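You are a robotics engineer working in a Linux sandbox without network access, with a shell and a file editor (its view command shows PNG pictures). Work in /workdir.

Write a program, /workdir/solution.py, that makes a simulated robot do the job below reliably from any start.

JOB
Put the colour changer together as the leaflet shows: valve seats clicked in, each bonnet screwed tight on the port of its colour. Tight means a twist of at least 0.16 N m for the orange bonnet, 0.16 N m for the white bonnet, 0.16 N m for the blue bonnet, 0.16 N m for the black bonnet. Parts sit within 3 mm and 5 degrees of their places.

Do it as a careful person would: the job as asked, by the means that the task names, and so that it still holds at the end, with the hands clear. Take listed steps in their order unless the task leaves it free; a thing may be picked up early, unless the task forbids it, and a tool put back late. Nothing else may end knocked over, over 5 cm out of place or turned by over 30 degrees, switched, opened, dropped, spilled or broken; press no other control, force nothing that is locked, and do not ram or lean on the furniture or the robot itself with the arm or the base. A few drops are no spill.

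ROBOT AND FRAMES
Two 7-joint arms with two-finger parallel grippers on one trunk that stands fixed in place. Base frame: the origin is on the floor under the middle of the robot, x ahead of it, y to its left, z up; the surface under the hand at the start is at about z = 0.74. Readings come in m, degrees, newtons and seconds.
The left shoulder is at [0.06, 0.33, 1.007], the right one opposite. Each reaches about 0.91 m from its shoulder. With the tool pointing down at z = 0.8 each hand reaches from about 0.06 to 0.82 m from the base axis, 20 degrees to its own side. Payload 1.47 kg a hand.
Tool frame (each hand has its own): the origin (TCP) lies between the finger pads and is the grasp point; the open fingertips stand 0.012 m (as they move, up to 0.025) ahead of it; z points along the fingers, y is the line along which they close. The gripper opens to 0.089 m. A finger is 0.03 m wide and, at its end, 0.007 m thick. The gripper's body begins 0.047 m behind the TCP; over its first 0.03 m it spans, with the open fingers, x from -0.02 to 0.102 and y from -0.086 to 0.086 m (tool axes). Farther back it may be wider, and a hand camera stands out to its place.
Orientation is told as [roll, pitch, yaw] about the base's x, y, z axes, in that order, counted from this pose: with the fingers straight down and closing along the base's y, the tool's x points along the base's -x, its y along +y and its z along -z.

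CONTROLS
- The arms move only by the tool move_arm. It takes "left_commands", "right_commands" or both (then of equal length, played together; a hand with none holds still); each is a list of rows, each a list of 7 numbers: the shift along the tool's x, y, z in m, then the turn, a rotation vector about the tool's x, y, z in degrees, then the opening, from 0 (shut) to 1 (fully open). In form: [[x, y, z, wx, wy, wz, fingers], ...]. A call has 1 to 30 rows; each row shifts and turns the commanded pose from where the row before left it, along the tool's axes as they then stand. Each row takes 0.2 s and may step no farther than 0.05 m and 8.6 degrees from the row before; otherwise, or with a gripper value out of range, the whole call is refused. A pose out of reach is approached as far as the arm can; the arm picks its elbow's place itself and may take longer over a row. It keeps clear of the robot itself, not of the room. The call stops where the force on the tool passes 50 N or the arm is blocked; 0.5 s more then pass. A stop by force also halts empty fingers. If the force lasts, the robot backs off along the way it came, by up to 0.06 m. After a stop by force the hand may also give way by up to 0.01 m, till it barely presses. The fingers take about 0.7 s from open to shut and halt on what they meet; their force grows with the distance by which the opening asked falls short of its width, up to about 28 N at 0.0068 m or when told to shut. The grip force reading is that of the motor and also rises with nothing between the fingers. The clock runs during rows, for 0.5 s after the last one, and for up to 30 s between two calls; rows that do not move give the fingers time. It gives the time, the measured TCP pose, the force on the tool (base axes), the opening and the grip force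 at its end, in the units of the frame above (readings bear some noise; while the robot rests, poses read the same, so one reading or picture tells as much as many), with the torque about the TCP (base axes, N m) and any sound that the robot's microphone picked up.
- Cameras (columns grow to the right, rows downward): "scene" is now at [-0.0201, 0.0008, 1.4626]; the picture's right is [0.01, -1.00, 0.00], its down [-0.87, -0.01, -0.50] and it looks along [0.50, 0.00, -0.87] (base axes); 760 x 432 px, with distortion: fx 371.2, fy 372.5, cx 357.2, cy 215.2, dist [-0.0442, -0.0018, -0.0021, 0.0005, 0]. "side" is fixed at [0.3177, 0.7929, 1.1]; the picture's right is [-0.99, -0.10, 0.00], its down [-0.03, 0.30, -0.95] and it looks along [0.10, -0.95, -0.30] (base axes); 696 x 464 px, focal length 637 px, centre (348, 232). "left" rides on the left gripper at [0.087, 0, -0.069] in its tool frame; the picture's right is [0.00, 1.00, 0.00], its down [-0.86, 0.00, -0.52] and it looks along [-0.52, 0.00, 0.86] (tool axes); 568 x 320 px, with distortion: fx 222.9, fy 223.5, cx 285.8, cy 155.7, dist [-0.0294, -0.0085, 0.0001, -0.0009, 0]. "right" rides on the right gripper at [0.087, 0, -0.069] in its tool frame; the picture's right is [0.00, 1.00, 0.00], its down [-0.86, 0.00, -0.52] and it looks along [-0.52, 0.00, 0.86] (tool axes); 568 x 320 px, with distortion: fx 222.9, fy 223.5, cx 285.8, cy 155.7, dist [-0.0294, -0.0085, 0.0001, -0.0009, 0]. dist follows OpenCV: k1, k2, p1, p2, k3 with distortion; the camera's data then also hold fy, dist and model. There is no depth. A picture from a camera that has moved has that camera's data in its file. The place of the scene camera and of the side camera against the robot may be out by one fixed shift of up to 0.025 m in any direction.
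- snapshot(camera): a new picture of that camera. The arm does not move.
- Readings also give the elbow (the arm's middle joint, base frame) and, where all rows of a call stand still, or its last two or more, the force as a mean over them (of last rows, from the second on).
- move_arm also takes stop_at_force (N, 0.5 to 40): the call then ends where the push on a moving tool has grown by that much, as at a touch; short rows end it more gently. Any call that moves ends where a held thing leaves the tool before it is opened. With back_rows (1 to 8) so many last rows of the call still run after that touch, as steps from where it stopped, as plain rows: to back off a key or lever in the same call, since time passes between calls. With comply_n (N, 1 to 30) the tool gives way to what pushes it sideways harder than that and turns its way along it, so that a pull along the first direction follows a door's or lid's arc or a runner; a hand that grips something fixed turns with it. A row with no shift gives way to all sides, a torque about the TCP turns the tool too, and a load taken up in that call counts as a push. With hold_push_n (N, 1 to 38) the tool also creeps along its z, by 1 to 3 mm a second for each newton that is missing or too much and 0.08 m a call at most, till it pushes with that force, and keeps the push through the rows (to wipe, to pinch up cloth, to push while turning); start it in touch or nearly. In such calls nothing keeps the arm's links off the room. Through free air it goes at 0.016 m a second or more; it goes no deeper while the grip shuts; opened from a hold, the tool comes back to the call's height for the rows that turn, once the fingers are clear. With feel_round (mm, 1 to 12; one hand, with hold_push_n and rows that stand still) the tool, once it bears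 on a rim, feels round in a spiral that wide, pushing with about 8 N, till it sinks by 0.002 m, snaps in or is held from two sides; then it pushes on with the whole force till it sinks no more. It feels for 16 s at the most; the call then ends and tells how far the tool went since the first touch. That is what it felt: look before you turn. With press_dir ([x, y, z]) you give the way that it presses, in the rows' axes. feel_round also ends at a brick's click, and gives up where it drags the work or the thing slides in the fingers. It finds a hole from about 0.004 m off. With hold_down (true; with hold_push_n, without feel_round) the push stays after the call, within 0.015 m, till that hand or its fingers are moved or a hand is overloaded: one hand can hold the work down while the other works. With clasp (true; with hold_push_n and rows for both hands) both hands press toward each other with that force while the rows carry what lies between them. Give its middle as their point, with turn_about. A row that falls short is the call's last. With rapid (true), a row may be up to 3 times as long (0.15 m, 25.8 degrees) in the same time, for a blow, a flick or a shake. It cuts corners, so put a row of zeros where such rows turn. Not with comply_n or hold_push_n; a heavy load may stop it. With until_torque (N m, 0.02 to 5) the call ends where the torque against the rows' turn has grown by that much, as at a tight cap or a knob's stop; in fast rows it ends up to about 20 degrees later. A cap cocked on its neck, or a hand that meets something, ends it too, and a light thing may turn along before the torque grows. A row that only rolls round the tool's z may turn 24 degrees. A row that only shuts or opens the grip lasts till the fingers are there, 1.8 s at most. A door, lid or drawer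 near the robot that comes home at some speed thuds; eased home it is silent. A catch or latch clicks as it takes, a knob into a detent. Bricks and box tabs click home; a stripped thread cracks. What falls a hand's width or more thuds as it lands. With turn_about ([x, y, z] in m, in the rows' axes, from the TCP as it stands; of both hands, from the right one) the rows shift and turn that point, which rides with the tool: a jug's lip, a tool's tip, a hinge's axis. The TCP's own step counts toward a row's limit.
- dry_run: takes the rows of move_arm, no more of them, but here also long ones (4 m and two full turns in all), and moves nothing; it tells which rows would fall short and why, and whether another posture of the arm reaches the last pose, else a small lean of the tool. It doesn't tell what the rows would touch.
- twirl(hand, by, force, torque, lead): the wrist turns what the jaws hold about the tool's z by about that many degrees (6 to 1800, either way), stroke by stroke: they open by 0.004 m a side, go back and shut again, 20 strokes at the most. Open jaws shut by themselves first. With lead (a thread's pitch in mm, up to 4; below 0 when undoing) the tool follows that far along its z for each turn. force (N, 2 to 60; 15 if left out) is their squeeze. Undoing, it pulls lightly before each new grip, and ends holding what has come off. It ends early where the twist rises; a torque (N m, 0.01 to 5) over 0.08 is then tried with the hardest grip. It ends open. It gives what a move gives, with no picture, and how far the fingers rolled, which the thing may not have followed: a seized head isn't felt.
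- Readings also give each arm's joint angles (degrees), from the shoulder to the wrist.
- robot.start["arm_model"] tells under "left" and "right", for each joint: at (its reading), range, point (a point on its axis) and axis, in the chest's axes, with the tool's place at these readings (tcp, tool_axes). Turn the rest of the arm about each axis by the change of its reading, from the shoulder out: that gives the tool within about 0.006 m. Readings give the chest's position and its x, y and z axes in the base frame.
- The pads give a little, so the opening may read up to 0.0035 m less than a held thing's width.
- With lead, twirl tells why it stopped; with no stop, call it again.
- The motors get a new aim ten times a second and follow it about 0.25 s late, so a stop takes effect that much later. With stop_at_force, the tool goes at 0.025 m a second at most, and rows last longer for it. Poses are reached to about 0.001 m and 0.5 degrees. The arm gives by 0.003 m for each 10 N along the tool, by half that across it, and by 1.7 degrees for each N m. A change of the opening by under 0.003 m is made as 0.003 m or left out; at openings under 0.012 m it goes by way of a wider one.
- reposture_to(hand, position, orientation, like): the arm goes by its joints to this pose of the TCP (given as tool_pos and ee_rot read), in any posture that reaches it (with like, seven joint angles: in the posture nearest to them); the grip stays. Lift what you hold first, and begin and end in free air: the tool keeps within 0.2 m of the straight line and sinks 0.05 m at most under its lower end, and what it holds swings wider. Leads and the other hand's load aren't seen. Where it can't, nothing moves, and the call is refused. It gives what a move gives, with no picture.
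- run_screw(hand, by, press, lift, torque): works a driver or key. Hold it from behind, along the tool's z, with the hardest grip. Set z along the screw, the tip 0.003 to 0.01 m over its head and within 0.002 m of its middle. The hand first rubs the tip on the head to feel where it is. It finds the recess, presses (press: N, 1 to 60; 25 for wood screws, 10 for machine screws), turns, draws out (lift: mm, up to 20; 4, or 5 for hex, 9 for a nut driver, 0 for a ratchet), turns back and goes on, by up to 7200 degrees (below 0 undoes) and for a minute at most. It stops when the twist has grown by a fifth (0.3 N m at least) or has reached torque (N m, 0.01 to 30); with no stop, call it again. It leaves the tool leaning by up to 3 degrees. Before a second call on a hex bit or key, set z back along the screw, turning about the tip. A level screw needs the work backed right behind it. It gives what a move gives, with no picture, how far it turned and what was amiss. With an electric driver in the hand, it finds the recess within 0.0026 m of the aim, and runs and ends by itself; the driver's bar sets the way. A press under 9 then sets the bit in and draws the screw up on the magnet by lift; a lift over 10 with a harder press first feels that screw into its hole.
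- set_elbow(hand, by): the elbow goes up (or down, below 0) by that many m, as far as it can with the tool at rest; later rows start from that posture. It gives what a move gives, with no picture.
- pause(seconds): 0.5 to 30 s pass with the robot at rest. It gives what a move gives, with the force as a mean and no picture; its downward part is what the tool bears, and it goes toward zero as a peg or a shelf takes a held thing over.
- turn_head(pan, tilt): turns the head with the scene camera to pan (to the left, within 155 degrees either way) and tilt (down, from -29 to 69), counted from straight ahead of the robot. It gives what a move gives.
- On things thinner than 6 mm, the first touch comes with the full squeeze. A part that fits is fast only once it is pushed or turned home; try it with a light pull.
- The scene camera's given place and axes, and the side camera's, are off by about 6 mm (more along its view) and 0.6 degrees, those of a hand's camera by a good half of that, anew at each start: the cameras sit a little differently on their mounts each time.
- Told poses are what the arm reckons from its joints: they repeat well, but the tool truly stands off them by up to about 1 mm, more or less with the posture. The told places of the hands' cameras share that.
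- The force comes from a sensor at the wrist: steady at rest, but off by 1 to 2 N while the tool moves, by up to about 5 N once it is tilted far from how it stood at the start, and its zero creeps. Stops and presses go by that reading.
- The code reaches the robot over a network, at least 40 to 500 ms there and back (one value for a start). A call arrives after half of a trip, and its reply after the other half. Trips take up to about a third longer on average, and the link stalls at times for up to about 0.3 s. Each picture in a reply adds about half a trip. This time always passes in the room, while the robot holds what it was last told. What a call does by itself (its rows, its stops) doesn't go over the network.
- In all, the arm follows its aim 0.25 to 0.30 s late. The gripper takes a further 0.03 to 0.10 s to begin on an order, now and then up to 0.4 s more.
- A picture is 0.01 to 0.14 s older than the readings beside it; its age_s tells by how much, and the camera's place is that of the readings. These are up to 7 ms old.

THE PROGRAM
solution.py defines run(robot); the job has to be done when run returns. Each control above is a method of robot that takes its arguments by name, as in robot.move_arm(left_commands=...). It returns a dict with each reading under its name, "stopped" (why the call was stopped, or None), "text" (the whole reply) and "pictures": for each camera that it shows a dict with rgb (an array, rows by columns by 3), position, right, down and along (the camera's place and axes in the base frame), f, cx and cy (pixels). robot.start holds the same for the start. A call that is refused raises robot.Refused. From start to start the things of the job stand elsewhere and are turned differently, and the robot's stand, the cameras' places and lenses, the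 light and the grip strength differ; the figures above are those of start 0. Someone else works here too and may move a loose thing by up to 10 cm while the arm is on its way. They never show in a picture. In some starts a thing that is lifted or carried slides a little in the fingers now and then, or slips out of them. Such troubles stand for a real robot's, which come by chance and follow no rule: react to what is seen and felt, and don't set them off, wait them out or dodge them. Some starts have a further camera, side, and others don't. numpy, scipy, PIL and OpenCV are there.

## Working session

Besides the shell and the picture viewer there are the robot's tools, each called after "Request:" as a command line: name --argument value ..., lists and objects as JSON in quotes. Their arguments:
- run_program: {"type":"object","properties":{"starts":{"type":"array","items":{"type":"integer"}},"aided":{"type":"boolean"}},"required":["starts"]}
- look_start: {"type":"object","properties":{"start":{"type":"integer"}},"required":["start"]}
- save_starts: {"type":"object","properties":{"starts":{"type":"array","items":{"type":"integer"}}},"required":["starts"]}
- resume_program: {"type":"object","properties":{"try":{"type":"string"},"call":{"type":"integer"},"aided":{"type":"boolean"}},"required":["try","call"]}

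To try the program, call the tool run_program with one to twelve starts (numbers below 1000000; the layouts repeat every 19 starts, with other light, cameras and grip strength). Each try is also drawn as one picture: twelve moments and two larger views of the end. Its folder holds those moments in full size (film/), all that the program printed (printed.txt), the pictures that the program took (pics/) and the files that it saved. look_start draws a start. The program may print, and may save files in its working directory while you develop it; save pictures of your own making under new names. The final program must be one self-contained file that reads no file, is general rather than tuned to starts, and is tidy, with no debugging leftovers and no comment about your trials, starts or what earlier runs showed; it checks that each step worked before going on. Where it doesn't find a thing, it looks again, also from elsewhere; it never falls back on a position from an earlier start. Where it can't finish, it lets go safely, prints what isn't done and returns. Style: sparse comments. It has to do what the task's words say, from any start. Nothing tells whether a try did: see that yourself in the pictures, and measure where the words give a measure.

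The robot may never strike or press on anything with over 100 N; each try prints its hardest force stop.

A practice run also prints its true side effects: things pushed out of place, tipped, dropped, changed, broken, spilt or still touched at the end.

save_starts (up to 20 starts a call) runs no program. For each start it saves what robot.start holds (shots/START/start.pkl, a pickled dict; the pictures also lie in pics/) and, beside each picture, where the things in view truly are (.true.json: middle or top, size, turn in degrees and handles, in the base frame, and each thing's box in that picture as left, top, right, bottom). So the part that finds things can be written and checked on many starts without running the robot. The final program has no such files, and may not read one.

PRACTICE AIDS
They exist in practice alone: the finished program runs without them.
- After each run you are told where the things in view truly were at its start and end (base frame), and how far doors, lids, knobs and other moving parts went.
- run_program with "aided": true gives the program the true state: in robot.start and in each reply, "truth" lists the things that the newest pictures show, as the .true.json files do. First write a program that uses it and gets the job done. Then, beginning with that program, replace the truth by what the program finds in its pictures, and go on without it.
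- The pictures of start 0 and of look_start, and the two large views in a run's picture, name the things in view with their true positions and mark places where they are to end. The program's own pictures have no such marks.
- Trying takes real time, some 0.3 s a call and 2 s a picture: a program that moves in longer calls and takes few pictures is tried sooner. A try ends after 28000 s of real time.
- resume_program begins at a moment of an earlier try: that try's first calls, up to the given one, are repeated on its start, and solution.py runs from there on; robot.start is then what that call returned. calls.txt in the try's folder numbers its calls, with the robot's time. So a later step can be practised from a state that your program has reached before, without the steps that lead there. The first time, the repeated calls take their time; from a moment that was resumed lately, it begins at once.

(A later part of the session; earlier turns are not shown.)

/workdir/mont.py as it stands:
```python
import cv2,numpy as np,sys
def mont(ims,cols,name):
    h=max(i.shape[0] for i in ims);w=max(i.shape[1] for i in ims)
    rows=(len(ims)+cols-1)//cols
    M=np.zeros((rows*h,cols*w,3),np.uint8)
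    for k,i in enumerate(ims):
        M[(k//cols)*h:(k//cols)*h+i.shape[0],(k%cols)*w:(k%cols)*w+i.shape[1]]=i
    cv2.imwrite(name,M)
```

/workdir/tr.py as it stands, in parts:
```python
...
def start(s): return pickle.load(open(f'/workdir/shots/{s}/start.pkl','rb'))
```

```bash
cd /workdir; cat > lib0.py <<'E'
import numpy as np, cv2, pickle, time
from scipy.spatial.transform import Rotation as Rot
R0=np.diag([-1.,1,-1])
def rpy(r,p,y): return Rot.from_euler('xyz',[r,p,y],degrees=True).as_matrix()@R0
class Arm:
    def __init__(s,robot,side):
        s.robot=robot; s.side=side; s.take(robot.start); s.p=s.mp.copy(); s.R=s.mR.copy(); s.g=min(1,s.w/0.089)
    def take(s,r):
        s.r=r; s.mp=np.array(r[s.side+'_tool_pos']); s.mR=rpy(*r[s.side+'_ee_rot']); s.w=r[s.side+'_gripper_width']; s.F=np.array(r[s.side+'_ft_force'])
    def rows(s,p,R,g,step=0.04,ang=8,nmin=1):
        rv=Rot.from_matrix(s.R.T@R).as_rotvec(degrees=True)
        n=int(max(nmin,np.ceil(np.linalg.norm(p-s.p)/step),np.ceil(np.linalg.norm(rv)/ang)))
        out=[];Rc=s.R.copy();dR=Rot.from_rotvec(rv/n,degrees=True).as_matrix()
        for i in range(n):
            out.append([*map(float,Rc.T@(p-s.p)/n),*map(float,rv/n),float(g)]);Rc=Rc@dR
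        return out
    def go(s,p=None,R=None,g=None,step=0.04,ang=8,still=0,nmin=1,log=True,**kw):
        p=s.p if p is None else np.array(p,float); R=s.R if R is None else R; g=s.g if g is None else g
        rows=s.rows(p,R,g,step,ang,nmin)+[[0,0,0,0,0,0,g]]*still
        for i in range(0,len(rows),30):
            r=s.robot.move_arm(**{s.side+'_commands':rows[i:i+30]},**kw); s.take(r)
            if r['stopped']: break
        s.g=g
        if r['stopped'] or kw: s.p=s.mp.copy(); s.R=s.mR.copy()
        else: s.p=p.copy(); s.R=R.copy()
        if log: print(s.side,'t',r['time_s'],'p',s.mp,'err',np.round((s.mp-p)*1000,1),'rot',r[s.side+'_ee_rot'],'F',s.F,'T',r[s.side+'_wrist_torque'],'w',s.w,r[s.side+'_finger_force'],'q',r[s.side+'_joint angles'],r['stopped'],[k for k in r if 'sound' in k and print(r[k])],list(r.get('pictures',{})))
        return r
    def snap(s,cam=None):
        r=s.robot.snapshot(camera=cam or s.side); return r['pictures'][cam or s.side]
E
cat > probe.py <<'E'
def run(robot):
    L=Arm(robot,'left');R=Arm(robot,'right')
    print(robot.start.keys()); print(dir(robot))
    P={}
    r=L.go([0.35,0.35,1.0],rpy(0,0,0)); print(r['text']); print(r.keys())
    # leaflet close-ups
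    for k,(y,z) in enumerate([(0.10,0.93),(-0.03,0.93),(0.10,0.85),(-0.03,0.85)]):
        R.go([0.57+(z-0.85)*0.4,y,z+0.05],rpy(0,-25,-13))
        r=robot.snapshot(camera='right')
        if k==0: print(r['text']); print(r.keys())
        P[f'leaf{k}']=r['pictures']['right']
    R.go([0.5,-0.03,0.93],rpy(0,0,0))
    for k,(x,y,z) in enumerate([(0.47,-0.04,0.84),(0.47,0.04,0.82),(0.47,-0.12,0.82),(0.31,-0.2,0.83),(0.39,0.16,0.83),(0.32,0.0,0.84)]):
        R.go([x,y,z],rpy(0,0,0)); P[f'p{k}']=R.snap()
    R.go([0.35,-0.35,1.0],rpy(0,0,0))
    P['scene']=R.snap('scene')
    pickle.dump(P,open('probe0.pkl','wb'))
E
cat lib0.py probe.py > solution.py
```

```text
(no output)
```

Request:
run_program --starts '[0]' --aided true

```text
start 0: the program ran to its end; ended at 33 s after 24 calls; force stops 0; side effects: none; picture: runs/003_start0/film.png
truly, at the start (base frame, m): piston needle middle [0.337, -0.147, 0.772], turned 93.0 degrees; valve spring middle [0.289, -0.15, 0.76], turned 93.0 degrees; piston needle middle [0.34, -0.197, 0.772], turned 93.0 degrees; valve spring middle [0.292, -0.2, 0.76], turned 93.0 degrees; piston needle middle [0.343, -0.247, 0.772], turned 93.0 degrees; valve spring middle [0.295, -0.25, 0.76], turned 93.0 degrees; paint strainer middle [0.397, 0.131, 0.766], turned -70.0 degrees; valve seat middle [0.404, 0.202, 0.752], turned -167.0 degrees; valve seat middle [0.242, 0.059, 0.752], turned 172.0 degrees; valve seat middle [0.409, -0.185, 0.752], turned 56.0 degrees; orange bonnet middle [0.324, 0.075, 0.757], turned -6.0 degrees; white bonnet middle [0.295, -0.062, 0.757], turned 157.0 degrees; blue bonnet middle [0.45, 0.259, 0.757], turned -91.0 degrees; black bonnet middle [0.385, -0.022, 0.757], turned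 29.0 degrees; needle stand middle [0.316, -0.198, 0.757], turned -87.0 degrees; leaflet middle [0.711, 0.017, 0.873], turned -103.0 degrees
truly, at the end (base frame, m): piston needle middle [0.337, -0.147, 0.772], turned 93.0 degrees; valve spring middle [0.289, -0.15, 0.76], turned 93.0 degrees; piston needle middle [0.34, -0.197, 0.772], turned 93.0 degrees; valve spring middle [0.292, -0.2, 0.76], turned 93.0 degrees; piston needle middle [0.343, -0.247, 0.772], turned 93.0 degrees; valve spring middle [0.295, -0.25, 0.76], turned 93.0 degrees; paint strainer middle [0.397, 0.131, 0.766], turned -70.0 degrees; valve seat middle [0.404, 0.202, 0.752], turned -167.0 degrees; valve seat middle [0.242, 0.059, 0.752], turned 172.0 degrees; valve seat middle [0.409, -0.185, 0.752], turned 56.0 degrees; orange bonnet middle [0.324, 0.075, 0.757], turned -6.0 degrees; white bonnet middle [0.295, -0.062, 0.757], turned 157.0 degrees; blue bonnet middle [0.45, 0.259, 0.757], turned -91.0 degrees; black bonnet middle [0.385, -0.022, 0.757], turned 29.0 degrees; needle stand middle [0.316, -0.198, 0.757], turned -87.0 degrees; primed cover middle [0.533, 0.4, 0.755], turned -93.0 degrees
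out the tool's z of", 'chest position', 'chest axes', 'head pan, tilt', 'truth', 'pictures'])
right t 6.3 p [0.6023 0.1001 0.9809] err [0.3 0.1 0.9] rot [-0.2, -24.9, -12.8] F [ 0.   0.  -0.2] T [-0.01, -0.01, 0.02] w 0.0889 0.1 q [59.9, 36.1, -22.8, 73.4, -8.5, 58.7, -120.9] None [] []
taken
dict_keys(['stopped', 'text', 'taken', 'truth', 'pictures'])
right t 8.2 p [ 0.6011 -0.0293  0.9805] err [-0.9  0.7  0.5] rot [-0.1, -25.0, -12.7] F [0.1 0.2 0. ] T [-0.02, 0.02, 0.02] w 0.0889 0.0 q [56.2, 17.8, -25.0, 100.7, -14.4, 46.4, -125.4] None [] []
right t 10.9 p [0.5698 0.0994 0.9003] err [-0.2 -0.6  0.3] rot [-0.2, -25.0, -12.8] F [-0.1  0.  -0.1] T [-0.01, -0.02, 0.03] w 0.0889 0.1 q [63.1, 34.8, -22.3, 88.5, -12.2, 46.2, -113.7] None [] []
right t 13.6 p [ 0.5694 -0.0298  0.9001] err [-0.6  0.2  0.1] rot [-0.2, -24.9, -12.8] F [-0.2  0.1 -0.3] T [-0.02, -0.05, 0.02] w 0.0889 0.1 q [60.5, 19.2, -27.5, 112.9, -17.6, 34.4, -118.3] None [] []
right t 16.3 p [ 0.5002 -0.0303  0.9302] err [ 0.2 -0.3  0.2] rot [0.2, 0.1, -0.4] F [0.1 0.2 0. ] T [-0.03, 0.01, 0.0] w 0.0889 0.0 q [49.8, 14.3, -17.1, 105.9, 5.0, 60.5, -148.9] None [] []
right t 17.7 p [ 0.4704 -0.0398  0.8403] err [0.4 0.2 0.3] rot [0.2, 0.0, 0.1] F [0.3 0.  0.1] T [-0.02, 0.02, -0.01] w 0.0889 0.0 q [52.5, 16.4, -18.0, 119.3, 7.3, 45.1, -150.2] None [] []
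right t 19.5 p [0.4699 0.04   0.8199] err [-0.1  0.  -0.1] rot [0.0, 0.1, 0.1] F [ 0.   0.3 -0.1] T [-0.04, 0.0, -0.01] w 0.0889 0.1 q [54.4, 26.6, -13.7, 107.7, 8.5, 46.7, -143.8] None [] []
right t 21.4 p [ 0.4693 -0.1195  0.8203] err [-0.7  0.5  0.3] rot [0.2, 0.0, 0.1] F [-0.3  0.3  0.1] T [-0.03, -0.04, 0.0] w 0.0889 0.2 q [47.2, 11.9, -20.1, 129.8, 6.7, 39.1, -157.9] None [] []
right t 23.6 p [ 0.3098 -0.2001  0.8292] err [-0.2 -0.1 -0.8] rot [0.0, -0.1, 0.0] F [0.1 0.3 0.2] T [-0.05, 0.02, 0.0] w 0.0889 0.1 q [43.2, -24.2, -17.9, 164.9, -11.6, 38.8, -144.1] None [] []
right t 26.8 p [0.3894 0.1603 0.8295] err [-0.6  0.3 -0.5] rot [-0.2, 0.1, 0.0] F [-0.2  0.   0. ] T [0.0, -0.02, 0.0] w 0.0889 0.0 q [60.7, 31.9, -5.4, 96.5, 3.6, 52.0, -126.2] None [] []
right t 29.1 p [ 3.196e-01 -3.000e-04  8.397e-01] err [-0.4 -0.3 -0.3] rot [0.1, 0.0, 0.0] F [0.4 0.  0.2] T [0.0, 0.06, 0.0] w 0.0889 0.0 q [57.4, 2.1, -5.6, 137.7, 0.4, 40.2, -128.5] None [] []
right t 32.2 p [ 0.3493 -0.3503  1.    ] err [-0.7 -0.3  0. ] rot [0.2, 0.0, 0.1] F [ 0.5 -0.2  0.4] T [0.01, 0.06, 0.0] w 0.0889 0.1 q [36.2, -44.8, -30.9, 143.2, -21.5, 78.1, -162.2] None [] []
```

```bash
cd /workdir; ls -R runs/003_start0 | head -70; head -c 2500 runs/003_start0/printed.txt; cat runs/003_start0/calls.txt | cut -c1-200 | head
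```

```text
runs/003_start0:
calls.txt
film
film.png
pics
printed.txt
probe0.pkl
solution.py

runs/003_start0/film:
00_0s.png
01_6s.png
02_6s.png
03_14s.png
04_19s.png
05_19s.png
06_27s.png
07_27s.png
08_32s.png
09_32s.png
10_32s.png
11_33s.png

runs/003_start0/pics:
000_left.json
000_left.png
000_right.json
000_right.png
000_scene.json
000_scene.png
000_side.json
000_side.png
004_right.json
004_right.png
006_right.json
006_right.png
008_right.json
008_right.png
011_right.json
011_right.png
014_right.json
014_right.png
017_right.json
017_right.png
019_right.json
019_right.png
021_right.json
021_right.png
024_right.json
024_right.png
026_right.json
026_right.png
029_scene.json
029_scene.png
dict_keys(['stopped', 'text', 'time_s', 'left_tool_pos', 'left_ee_rot', 'left_ft_force', 'left_wrist_torque', 'left_gripper_width', 'left_finger_force', 'left_joint angles', 'left_elbow', 'right_tool_pos', 'right_ee_rot', 'right_ft_force', 'right_wrist_torque', 'right_gripper_width', 'right_finger_force', 'right_joint angles', 'right_elbow', 'chest position', 'chest axes', 'head pan, tilt', 'truth', 'pictures', 'arm_model'])
['Refused', '__class__', '__delattr__', '__dict__', '__dir__', '__doc__', '__eq__', '__firstlineno__', '__format__', '__ge__', '__getattr__', '__getattribute__', '__getstate__', '__gt__', '__hash__', '__init__', '__init_subclass__', '__le__', '__lt__', '__module__', '__ne__', '__new__', '__reduce__', '__reduce_ex__', '__repr__', '__setattr__', '__sizeof__', '__static_attributes__', '__str__', '__subclasshook__', '__weakref__', '_answer', '_n', 'start']
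left t 2.7 p [0.3501 0.3498 1.0001] err [ 0.1 -0.2  0.1] rot [0.0, 0.0, -0.1] F [-0.1 -0.2  0.1] T [0.03, -0.02, 0.01] w 0.0889 0.1 q [27.5, -41.5, -24.5, 143.5, -16.5, 75.9, -167.3] None [] []
time_s: 2.7
left_tool_pos: [0.3501, 0.3498, 1.0001]
left_ee_rot: [0.0, 0.0, -0.1]
left_ft_force: [-0.1, -0.2, 0.1]
left_wrist_torque: [0.03, -0.02, 0.01]
left_gripper_width: 0.0889
left_finger_force: 0.1
left_joint angles: [27.5, -41.5, -24.5, 143.5, -16.5, 75.9, -167.3]
left_elbow: [-0.0699, 0.4231, 1.258]
right_tool_pos: [0.3575, -0.1593, 1.1084]
right_ee_rot: [0.0, -0.1, 0.1]
right_ft_force: [0.0, 0.0, 0.1]
right_wrist_torque: [0.01, 0.0, -0.01]
right_gripper_width: 0.0889
right_finger_force: 0.0
right_joint angles: [60.5, -28.4, -22.4, 118.1, -10.4, 88.4, -139.2]
right_elbow: [0.03, -0.4239, 1.288]
left joints allow a turn about the tool's z of: [70.0, -360.0]
chest position: [0.0, 0.0, 1.0069]
chest axes: [[1.0, 0.0, 0.0], [0.0, 1.0, 0.0], [0.0, 0.0, 1.0]]
head pan, tilt: [0.6, 60.1]
dict_keys(['stopped', 'text', 'time_s', 'left_tool_pos', 'left_ee_rot', 'left_ft_force', 'left_wrist_torque', 'left_gripper_width', 'left_finger_force', 'left_joint angles', 'left_elbow', 'right_tool_pos', 'right_ee_rot', 'right_ft_force', 'right_wrist_torque', 'right_gripper_width', 'right_finger_force', 'right_joint angles', 'right_elbow', "left joints allow a turn about the tool's z of", 'chest position', 'chest axes', 'head pan, tilt', 'truth', 'pictures'])
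right t 6.3 p [0.6023 0.1001 0.9809] err [0.3 0.1 0.9] rot [-0.2, -24.9, -12.8] F [ 0.   0.  -0.2] T [-0.01, -0.01, 0.02] w 0.0889 0.1 q [59.9, 36.1, -22.1 2.7 s move_arm
2 6.3 s move_arm
3 6.5 s snapshot
4 8.2 s move_arm
5 8.5 s snapshot
6 10.9 s move_arm
7 11.1 s snapshot
8 13.6 s move_arm
9 13.8 s snapshot
10 16.3 s move_arm
```

```bash
cd /workdir; python3 -c "
from mont import *
d='runs/003_start0/pics/'
ims=[cv2.resize(cv2.imread(d+n+'_right.png')[::-1,::-1],None,fx=1.7,fy=1.7,interpolation=cv2.INTER_CUBIC) for n in ['004','006','008','011']]
mont(ims,2,'v/a.png')
ims=[cv2.resize(cv2.imread(d+n+'_right.png')[::-1,::-1],None,fx=1.7,fy=1.7,interpolation=cv2.INTER_CUBIC) for n in ['014','017','019','021','024','026']]
mont(ims,2,'v/b.png')
"
```

```text
(no output)
```

View /workdir/v/a.png

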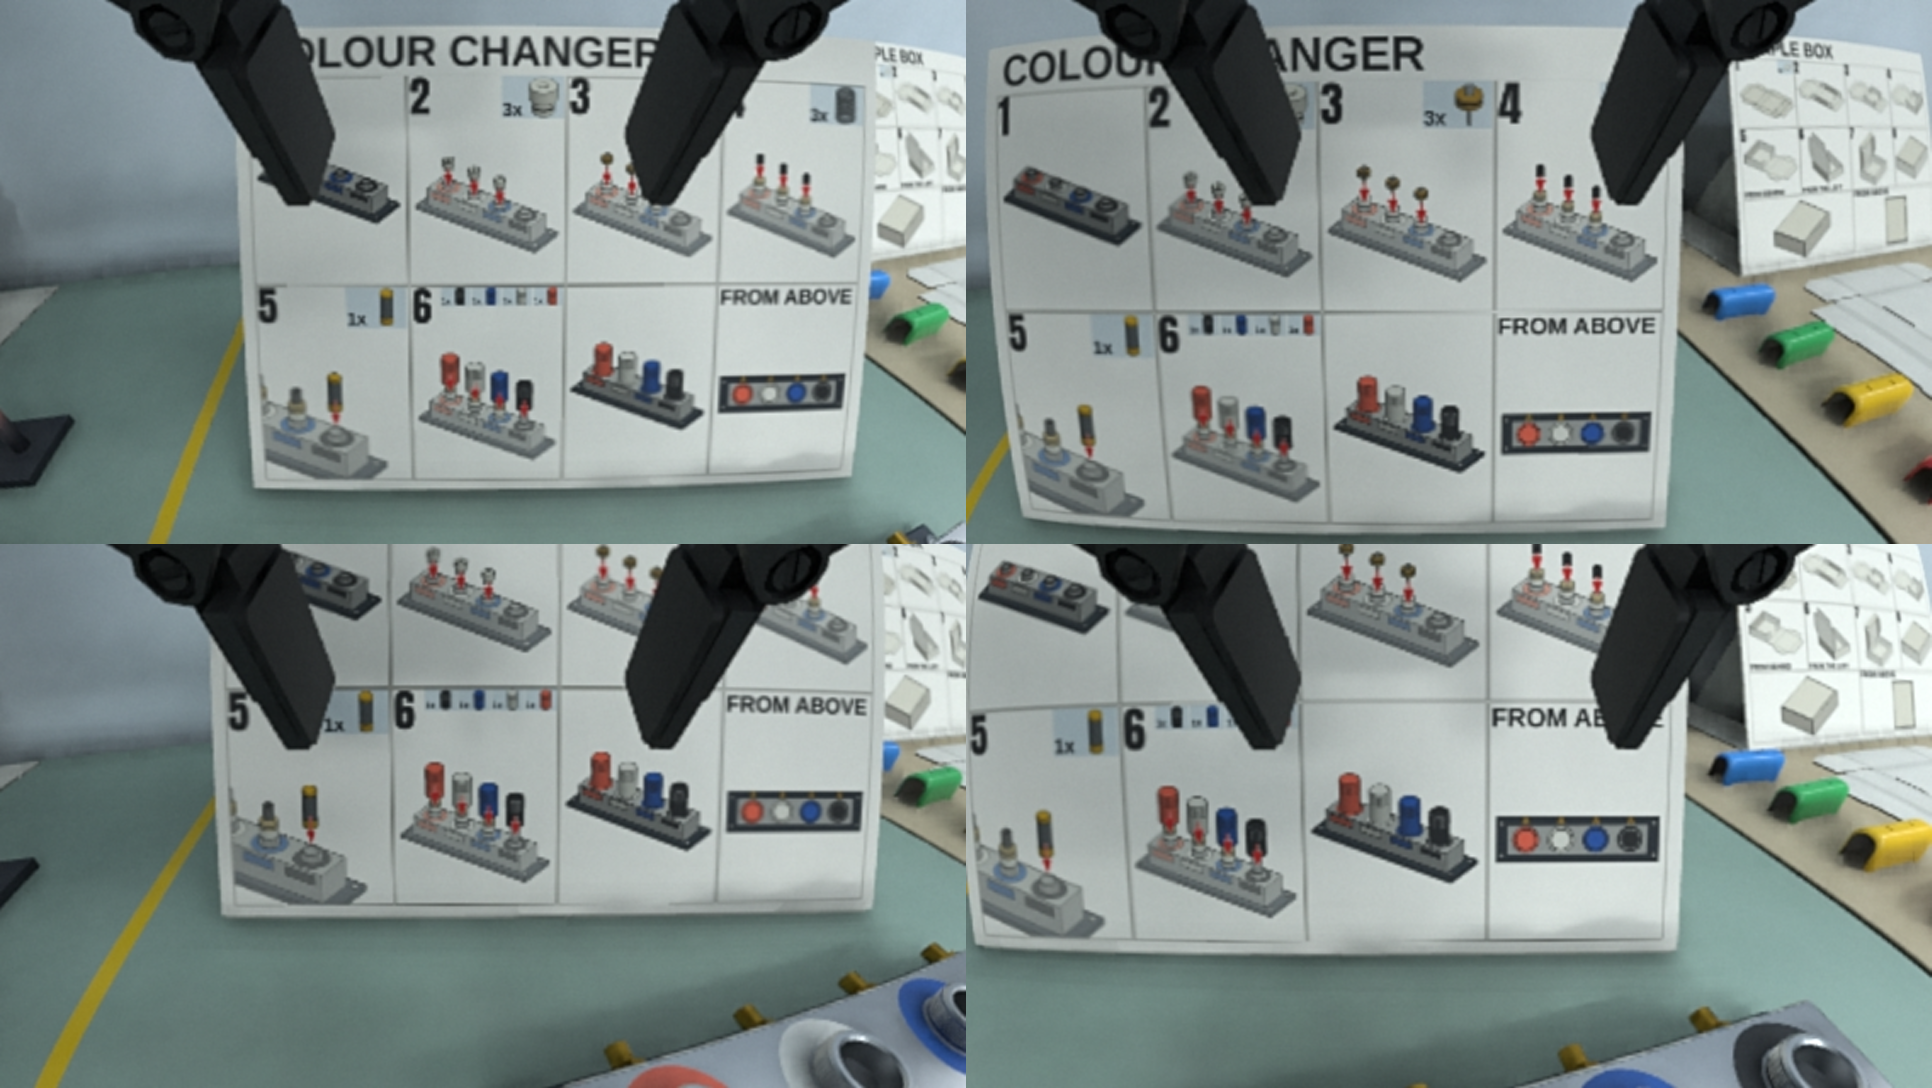

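View /workdir/v/b.png

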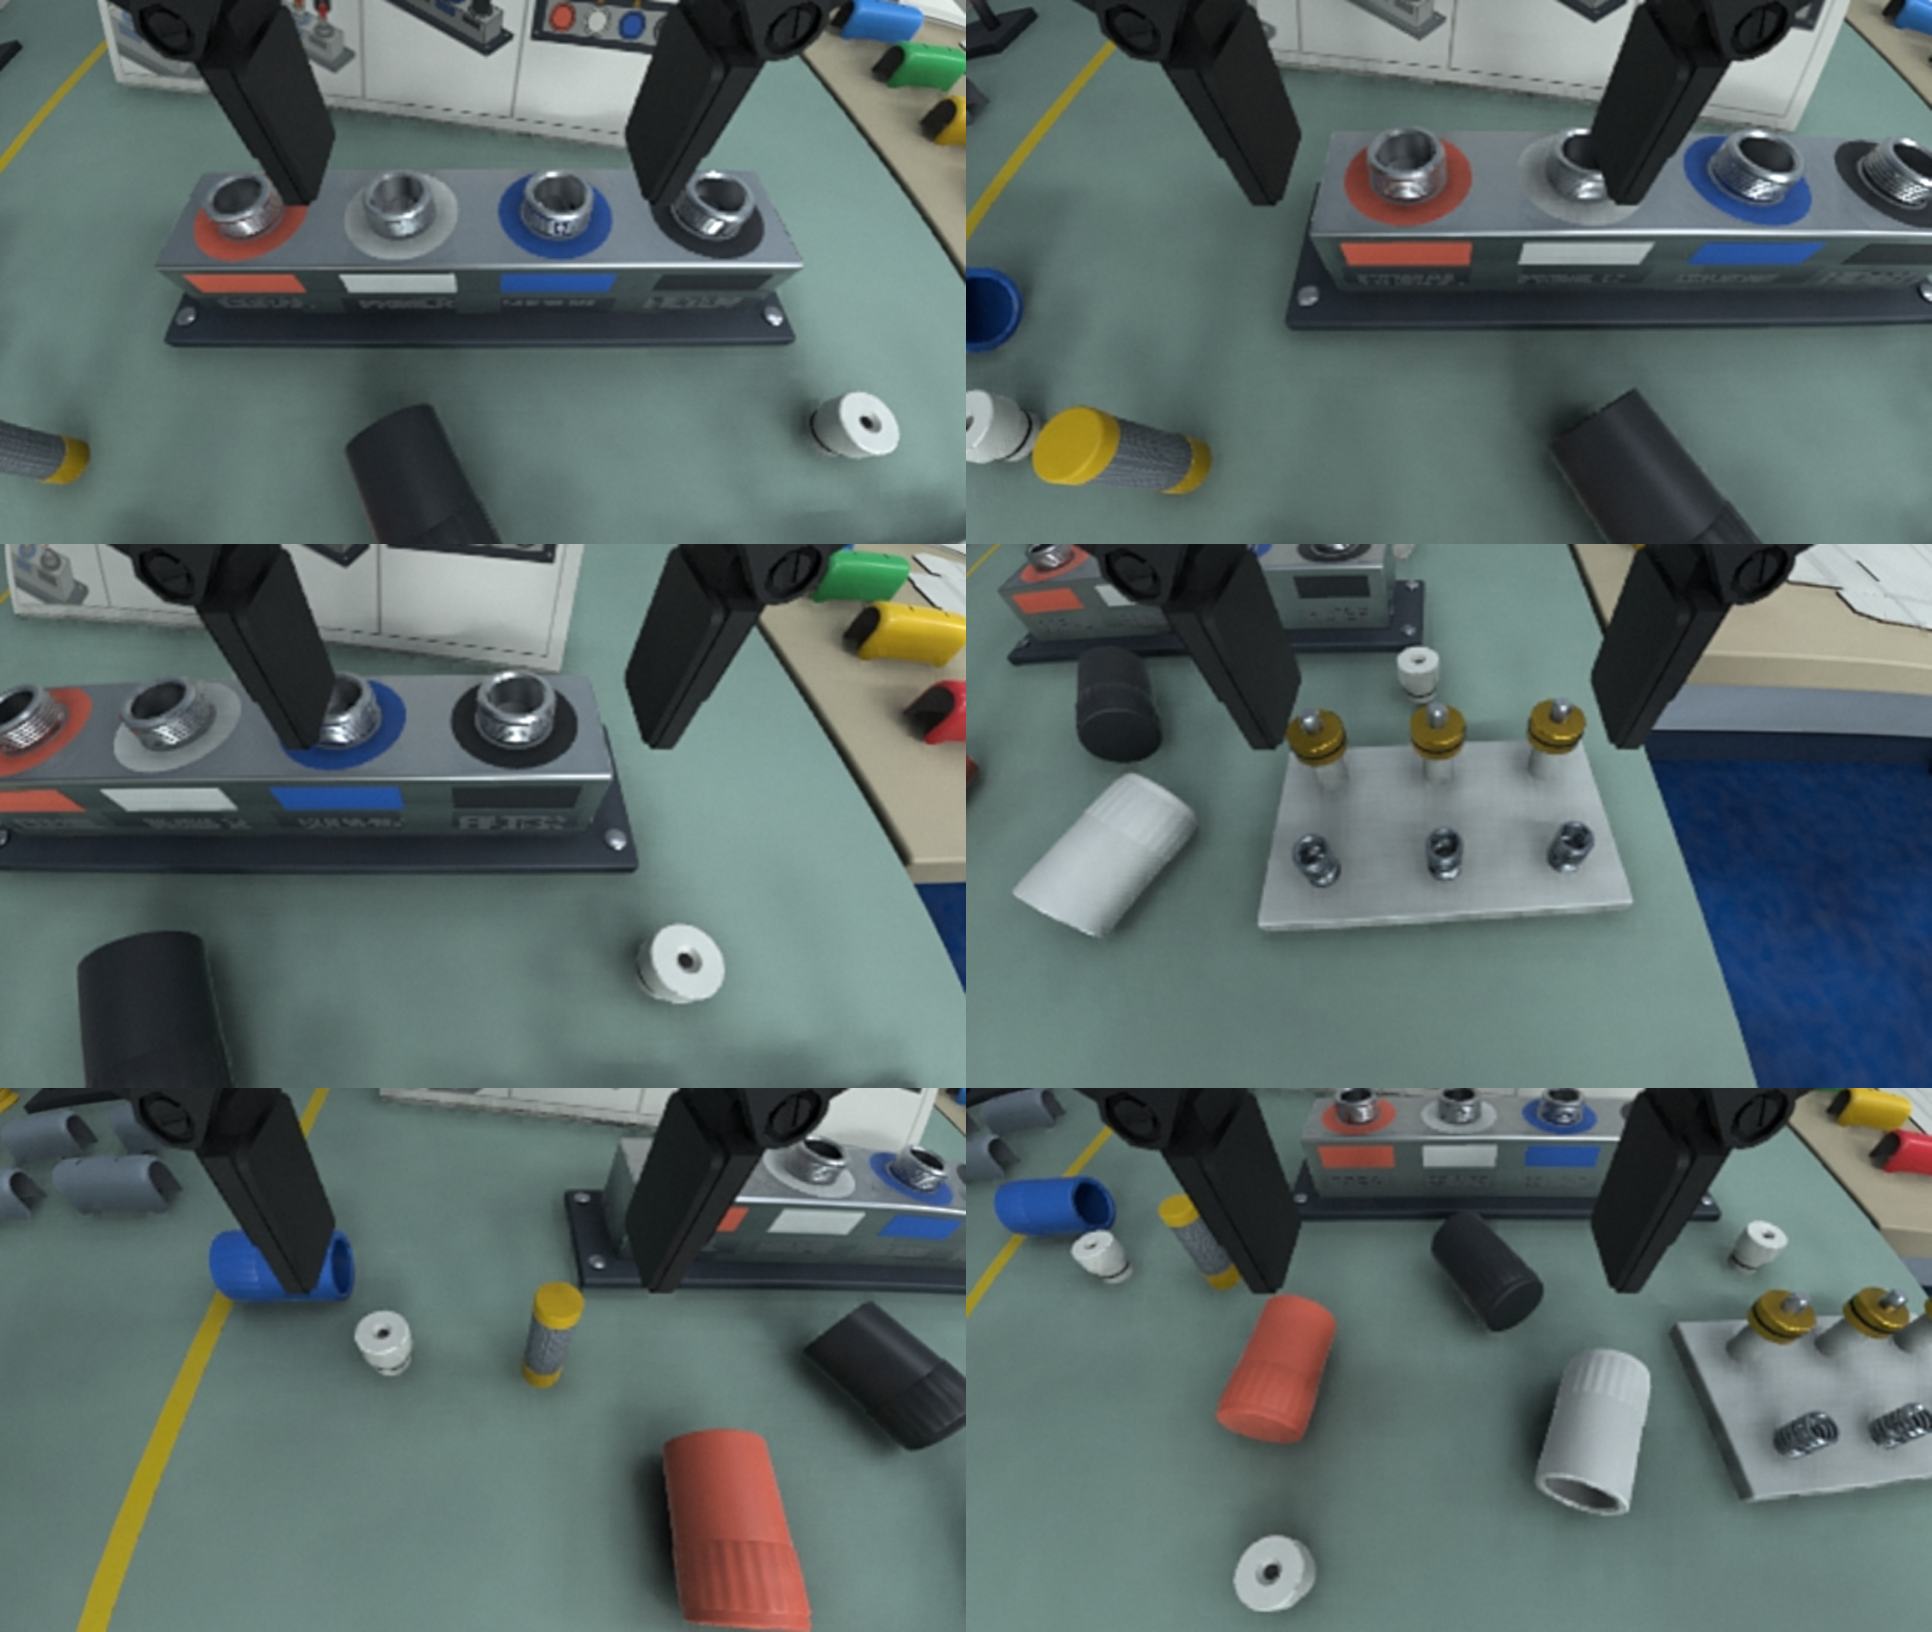

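```bash
cd /workdir; cat > cam.py <<'E'
import numpy as np, cv2, json
class Cam:
    def __init__(s,d):
        s.o=np.array(d['position'],float); M=np.array([d['right'],d['down'],d['along']],float)
        u,_,vt=np.linalg.svd(M); s.M=u@vt
        s.f=np.array([d['f'],d.get('fy',d['f'])]); s.c=np.array([d['cx'],d['cy']]); s.k=np.array(d.get('dist',[0]*5),float); s.rgb=d.get('rgb')
    def px(s,P):
        q=(np.asarray(P,float)-s.o)@s.M.T; x=q[...,0]/q[...,2]; y=q[...,1]/q[...,2]; r=x*x+y*y
        k1,k2,p1,p2,k3=s.k; g=1+r*(k1+r*(k2+r*k3))
        return np.stack([x*g+2*p1*x*y+p2*(r+2*x*x),y*g+p1*(r+2*y*y)+2*p2*x*y],-1)*s.f+s.c
    def ray(s,uv):
        uv=np.asarray(uv,float); K=np.array([[s.f[0],0,s.c[0]],[0,s.f[1],s.c[1]],[0,0,1]])
        n=cv2.undistortPointsIter(uv.reshape(-1,1,2),K,s.k,None,None,(3,30,1e-9)).reshape(uv.shape)
        return np.concatenate([n,np.ones(n.shape[:-1]+(1,))],-1)@s.M
    def on(s,uv,z):
        d=s.ray(uv); return s.o+d*((z-s.o[2])/d[...,2])[...,None]
    def ortho(s,c,z,half,res):
        hx,hy=half if np.ndim(half) else (half,half)
        X,Y=np.meshgrid(c[0]-np.arange(-hx,hx,res),c[1]-np.arange(-hy,hy,res),indexing='ij')
        uv=s.px(np.stack([X,Y,np.full_like(X,z)],-1)).astype(np.float32)
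        return cv2.remap(s.rgb,uv[...,0],uv[...,1],cv2.INTER_CUBIC)
def load(p):
    d=json.load(open(p+'.json')); d['rgb']=cv2.imread(p+'.png')[...,::-1].copy(); return Cam(d)
def tri(cs,uvs):
    A=np.zeros((3,3));b=np.zeros(3)
    for c,uv in zip(cs,uvs):
        d=c.ray(uv);d/=np.linalg.norm(d);Q=np.eye(3)-np.outer(d,d);A+=Q;b+=Q@c.o
    return np.linalg.solve(A,b)
E
python3 -c "
from cam import *; from mont import *
d='runs/003_start0/pics/'
C={n:load(d+n+'_right') for n in ['014','017','019','021','024','026']}
def f(x,y): return np.array([567-((x%966)/1.7-0.2),319-((y%544)/1.7-0.2)])
# port top centres
print('orange',tri([C['014'],C['017']],[f(239,196),f(1404,151)]))
print('white',tri([C['014'],C['019']],[f(397,193),f(161,701)]))
print('blue',tri([C['014'],C['017']],[f(558,193),f(1763,153)]))
print('black',tri([C['014'],C['019']],[f(718,195),f(517,694)]))
print('corner fr',tri([C['014'],C['019']],[f(802,265),f(611,774)]))
print('corner fl',tri([C['014'],C['017']],[f(157,267),f(1309,234)]))
print('seat',tri([C['014'],C['019'],C['021'],C['026']],[f(869,423),f(687,960),f(1419,659),f(1768,1236)]))
print('plate fr',tri([C['014'],C['019']],[f(794,337),f(636,865)]))
ims=[C[n].ortho((0.49,-0.05),0.79,(0.06,0.16),0.0003)[...,::-1] for n in ['014','017','019']]
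mont(ims,1,'v/a.png')
"
```

```text
orange [0.48589557 0.0536064  0.80145359]
white [ 0.48582536 -0.00881112  0.80172482]
blue [ 0.48611154 -0.07063118  0.8020093 ]
black [ 0.48601155 -0.13315752  0.80195256]
corner fr [ 0.46069168 -0.16385699  0.79097092]
corner fl [0.4606852  0.08519714 0.78897034]
seat [ 0.4063423  -0.18590463  0.76692847]
plate fr [ 0.44678809 -0.18344212  0.7513205 ]
```

View /workdir/v/a.png

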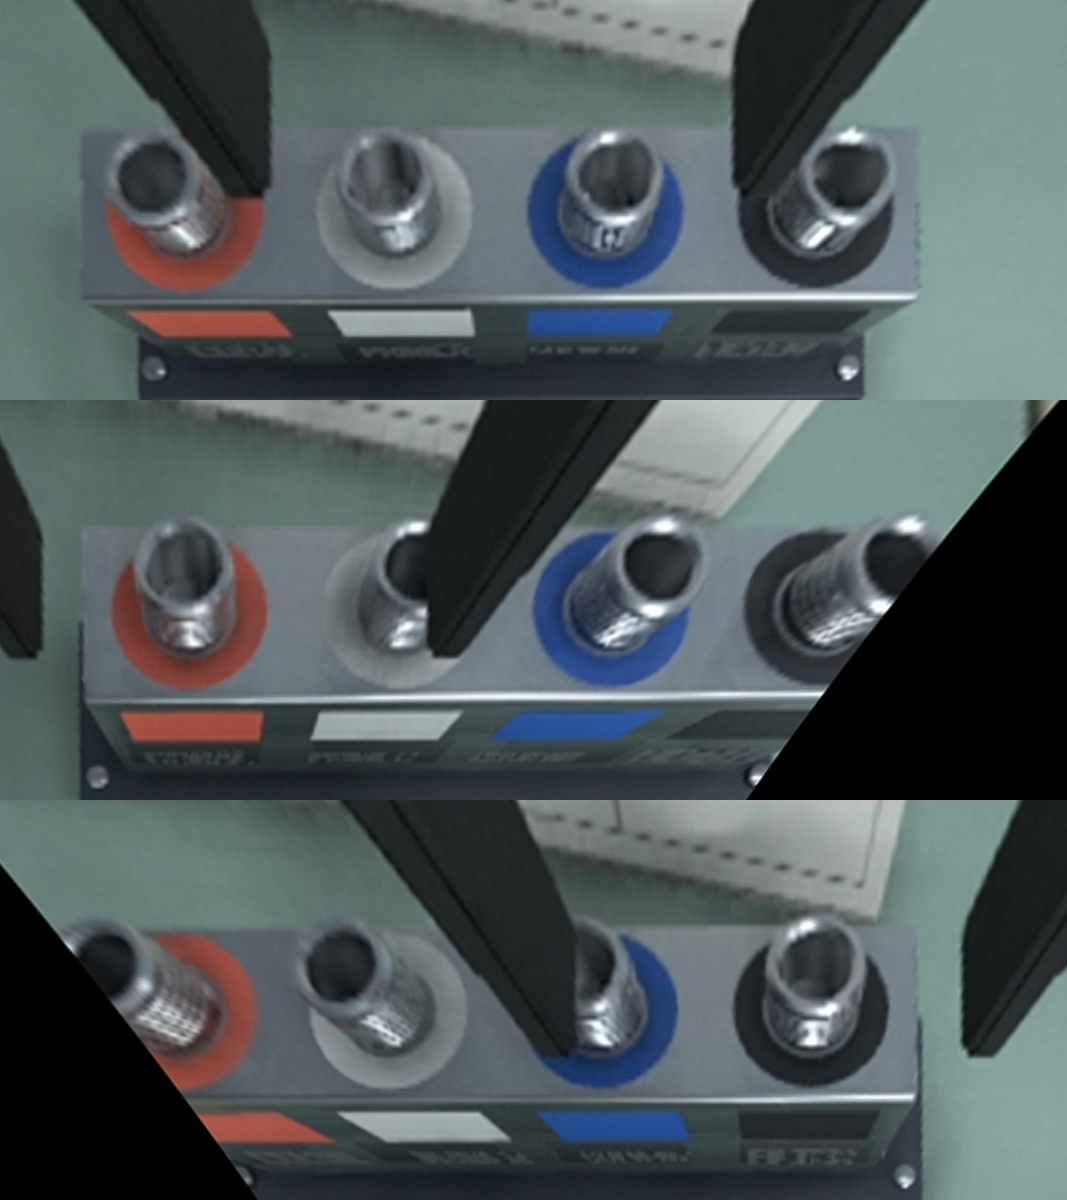

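```bash
cd /workdir; cat > probe.py <<'E'
def run(robot):
    L=Arm(robot,'left');R=Arm(robot,'right')
    R.go([0.35,-0.4,1.05],rpy(0,0,0),log=False)
    L.go([0.31,0.22,0.80],rpy(0,0,0),log=False)
    for g in [1,0.8,0.6,0.5,0.4,0.3,0.2,0.1,0]:
        L.go([0.31,0.22,0.772],rpy(0,0,0),g=g,still=3,log=False)
        r=L.go([0.31,0.22,0.745],step=0.002,stop_at_force=3,log=False)
        print(g,L.w,L.mp,L.F,r['stopped'])
        r=robot.pause(seconds=0.5); L.take(r); print('   ',L.mp,L.F)
    L.go([0.31,0.22,0.85],rpy(0,0,0),g=0.5,log=False)
    for name,(x,y),z,zl in [('seat',(0.404,0.202),0.781,0.9),('strainer',(0.397,0.131),0.808,0.9),('needle',(0.337,-0.147),0.806,0.9),('spring',(0.289,-0.15),0.787,0.9)]:
        L.go([x,y,0.87],rpy(0,0,0),g=0.45,log=False)
        L.go([x,y,z],step=0.02); L.snap()
        L.go(g=0); L.snap()
        L.go([x,y,0.9],step=0.02); L.snap()
        L.go([0.33,0.66,1.085],rpy(0,0,-90)); L.snap('side')
        L.go([0.33,0.66,1.085],rpy(0,0,0)); L.snap('side')
        L.go([x,y,0.9],rpy(0,0,0))
        L.go([x,y,z+0.0005],step=0.015,stop_at_force=8)
        L.go(g=0.45); L.go([x,y,0.9],log=False)
E
cat lib0.py probe.py > solution.py
```

```text
(no output)
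```

Request:
run_program --starts '[0]' --aided true

```text
start 0: the program ran to its end; ended at 160 s after 90 calls; force stops 1, the hardest at 70 N; side effects: none; picture: runs/004_start0/film.png
truly, at the start (base frame, m): piston needle middle [0.337, -0.147, 0.772], turned 93.0 degrees; valve spring middle [0.289, -0.15, 0.76], turned 93.0 degrees; piston needle middle [0.34, -0.197, 0.772], turned 93.0 degrees; valve spring middle [0.292, -0.2, 0.76], turned 93.0 degrees; piston needle middle [0.343, -0.247, 0.772], turned 93.0 degrees; valve spring middle [0.295, -0.25, 0.76], turned 93.0 degrees; paint strainer middle [0.397, 0.131, 0.766], turned -70.0 degrees; valve seat middle [0.404, 0.202, 0.752], turned -167.0 degrees; valve seat middle [0.242, 0.059, 0.752], turned 172.0 degrees; valve seat middle [0.409, -0.185, 0.752], turned 56.0 degrees; orange bonnet middle [0.324, 0.075, 0.757], turned -6.0 degrees; white bonnet middle [0.295, -0.062, 0.757], turned 157.0 degrees; blue bonnet middle [0.45, 0.259, 0.757], turned -91.0 degrees; black bonnet middle [0.385, -0.022, 0.757], turned 29.0 degrees; needle stand middle [0.316, -0.198, 0.757], turned -87.0 degrees; leaflet middle [0.711, 0.017, 0.873], turned -103.0 degrees
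truly, at the end (base frame, m): piston needle middle [0.6, -0.145, 0.751], turned -169.0 degrees; valve spring middle [0.559, -0.18, 0.75], turned 129.0 degrees; piston needle middle [0.34, -0.197, 0.772], turned 93.0 degrees; valve spring middle [0.292, -0.199, 0.76], turned 93.0 degrees; piston needle middle [0.343, -0.247, 0.772], turned 93.0 degrees; valve spring middle [0.295, -0.249, 0.76], turned 93.0 degrees; paint strainer middle [0.706, 0.058, 0.766], turned -35.0 degrees; valve seat middle [0.679, 0.156, 0.751], turned -101.0 degrees; valve seat middle [0.242, 0.059, 0.752], turned 172.0 degrees; valve seat middle [0.409, -0.185, 0.752], turned 56.0 degrees; orange bonnet middle [0.324, 0.075, 0.757], turned -6.0 degrees; white bonnet middle [0.295, -0.062, 0.757], turned 157.0 degrees; blue bonnet middle [0.45, 0.259, 0.757], turned -91.0 degrees; black bonnet middle [0.385, -0.022, 0.757], turned 29.0 degrees; needle stand middle [0.316, -0.198, 0.757], turned -87.0 degrees; red sample middle [0.537, -0.4, 0.755], turned -87.0 degrees
2.1 -220.6  -51.1] rot [-0.2, 0.3, 24.5] F [-0.3  0.1 -0.5] T [-0.03, -0.05, 0.0] w 0.0223 28.0 q [95.0, -100.0, -35.0, 128.4, -56.6, 137.6, -102.0] None [] []
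left t 121.6 p [ 0.5992 -0.1345  0.8876] err [262.2  12.5 -12.4] rot [0.0, 0.2, 24.5] F [-0.4  0.4 -0.8] T [-0.05, -0.07, 0.0] w 0.0223 28.1 q [45.9, 69.3, -26.3, 23.3, 24.7, 89.7, -119.7] None [] []
left t 126.4 p [ 0.5988 -0.1354  0.7939] err [261.8  11.6 -12.6] rot [0.0, -0.2, 24.5] F [-0.3  0.4 -0.5] T [-0.06, -0.03, 0.0] w 0.0223 27.5 q [51.9, 67.4, -27.7, 44.5, 26.6, 72.5, -123.5] None [] []
left t 127.5 p [ 0.599  -0.1353  0.7939] err [0.2 0.1 0. ] rot [-0.1, -0.2, 24.5] F [-0.4  0.1 -0.1] T [-0.02, -0.06, 0.0] w 0.04 0.0 q [51.9, 67.4, -27.7, 44.5, 26.6, 72.5, -123.6] None [] []
left t 133.5 p [ 0.2892 -0.1489  0.7884] err [0.2 1.1 1.4] rot [-0.1, 0.1, 0.1] F [-0.3  0.3  0. ] T [-0.04, -0.05, -0.01] w 0.04 0.1 q [92.2, 29.6, -29.7, 113.3, 21.4, 42.4, -130.1] None [] []
left t 135.2 p [ 0.2889 -0.1491  0.7887] err [-0.1  0.9  1.7] rot [-0.2, 0.1, 0.1] F [-0.5  0.4  0.5] T [-0.1, -0.07, 0.0] w 0.0148 28.2 q [92.2, 29.5, -29.6, 113.4, 21.4, 42.4, -130.2] None [] []
left t 137.6 p [ 0.2895 -0.1493  0.9013] err [0.5 0.7 1.3] rot [-0.1, 0.1, 0.1] F [-0.1  0.3 -0.1] T [-0.05, -0.02, -0.01] w 0.0148 27.8 q [95.8, 18.3, -34.7, 108.5, 12.5, 56.9, -124.3] None [] []
left t 142.1 p [0.3198 0.4446 1.0346] err [ -10.2 -215.4  -50.4] rot [-0.4, 0.2, -65.8] F [-0.4  0.3 -0.1] T [-0.05, -0.06, 0.0] w 0.0148 28.5 q [115.7, -110.6, -20.6, 125.6, -54.8, 156.7, -175.1] None [] []
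left t 145.6 p [0.32   0.4452 1.0354] err [ -10.  -214.8  -49.6] rot [0.2, 0.3, 23.9] F [-0.4  0.5 -0.2] T [-0.07, -0.05, 0.0] w 0.0148 28.0 q [92.0, -99.2, -34.7, 129.3, -54.9, 137.1, -103.9] None [] []
left t 151.7 p [ 0.5588 -0.1787  0.883 ] err [269.8 -28.7 -17. ] rot [-0.1, 0.2, 23.8] F [-0.4  0.4 -0.2] T [-0.06, -0.06, 0.0] w 0.0144 28.2 q [48.0, 71.4, -15.6, 18.8, 15.0, 90.4, -113.2] None [] []
left t 157.3 p [ 0.5588 -0.1796  0.7784] err [269.8 -29.6  -9.1] rot [0.0, 0.2, 23.8] F [0.  0.4 0.5] T [-0.08, 0.01, 0.0] w 0.0144 28.2 q [49.8, 67.1, -10.5, 44.0, 10.6, 69.6, -114.2] stopped in row 8 (left hand): the force on the tool changed by as much as was asked; the commanded pose now lies on the row's line, as far along as the tool got [] []
left t 158.7 p [ 0.5588 -0.1789  0.7785] err [0.  0.7 0.1] rot [0.0, 0.2, 23.8] F [-0.4  0.9  0.1] T [-0.13, -0.06, 0.0] w 0.0396 0.0 q [49.8, 66.7, -10.5, 44.7, 10.6, 69.3, -114.3] None [] []
```

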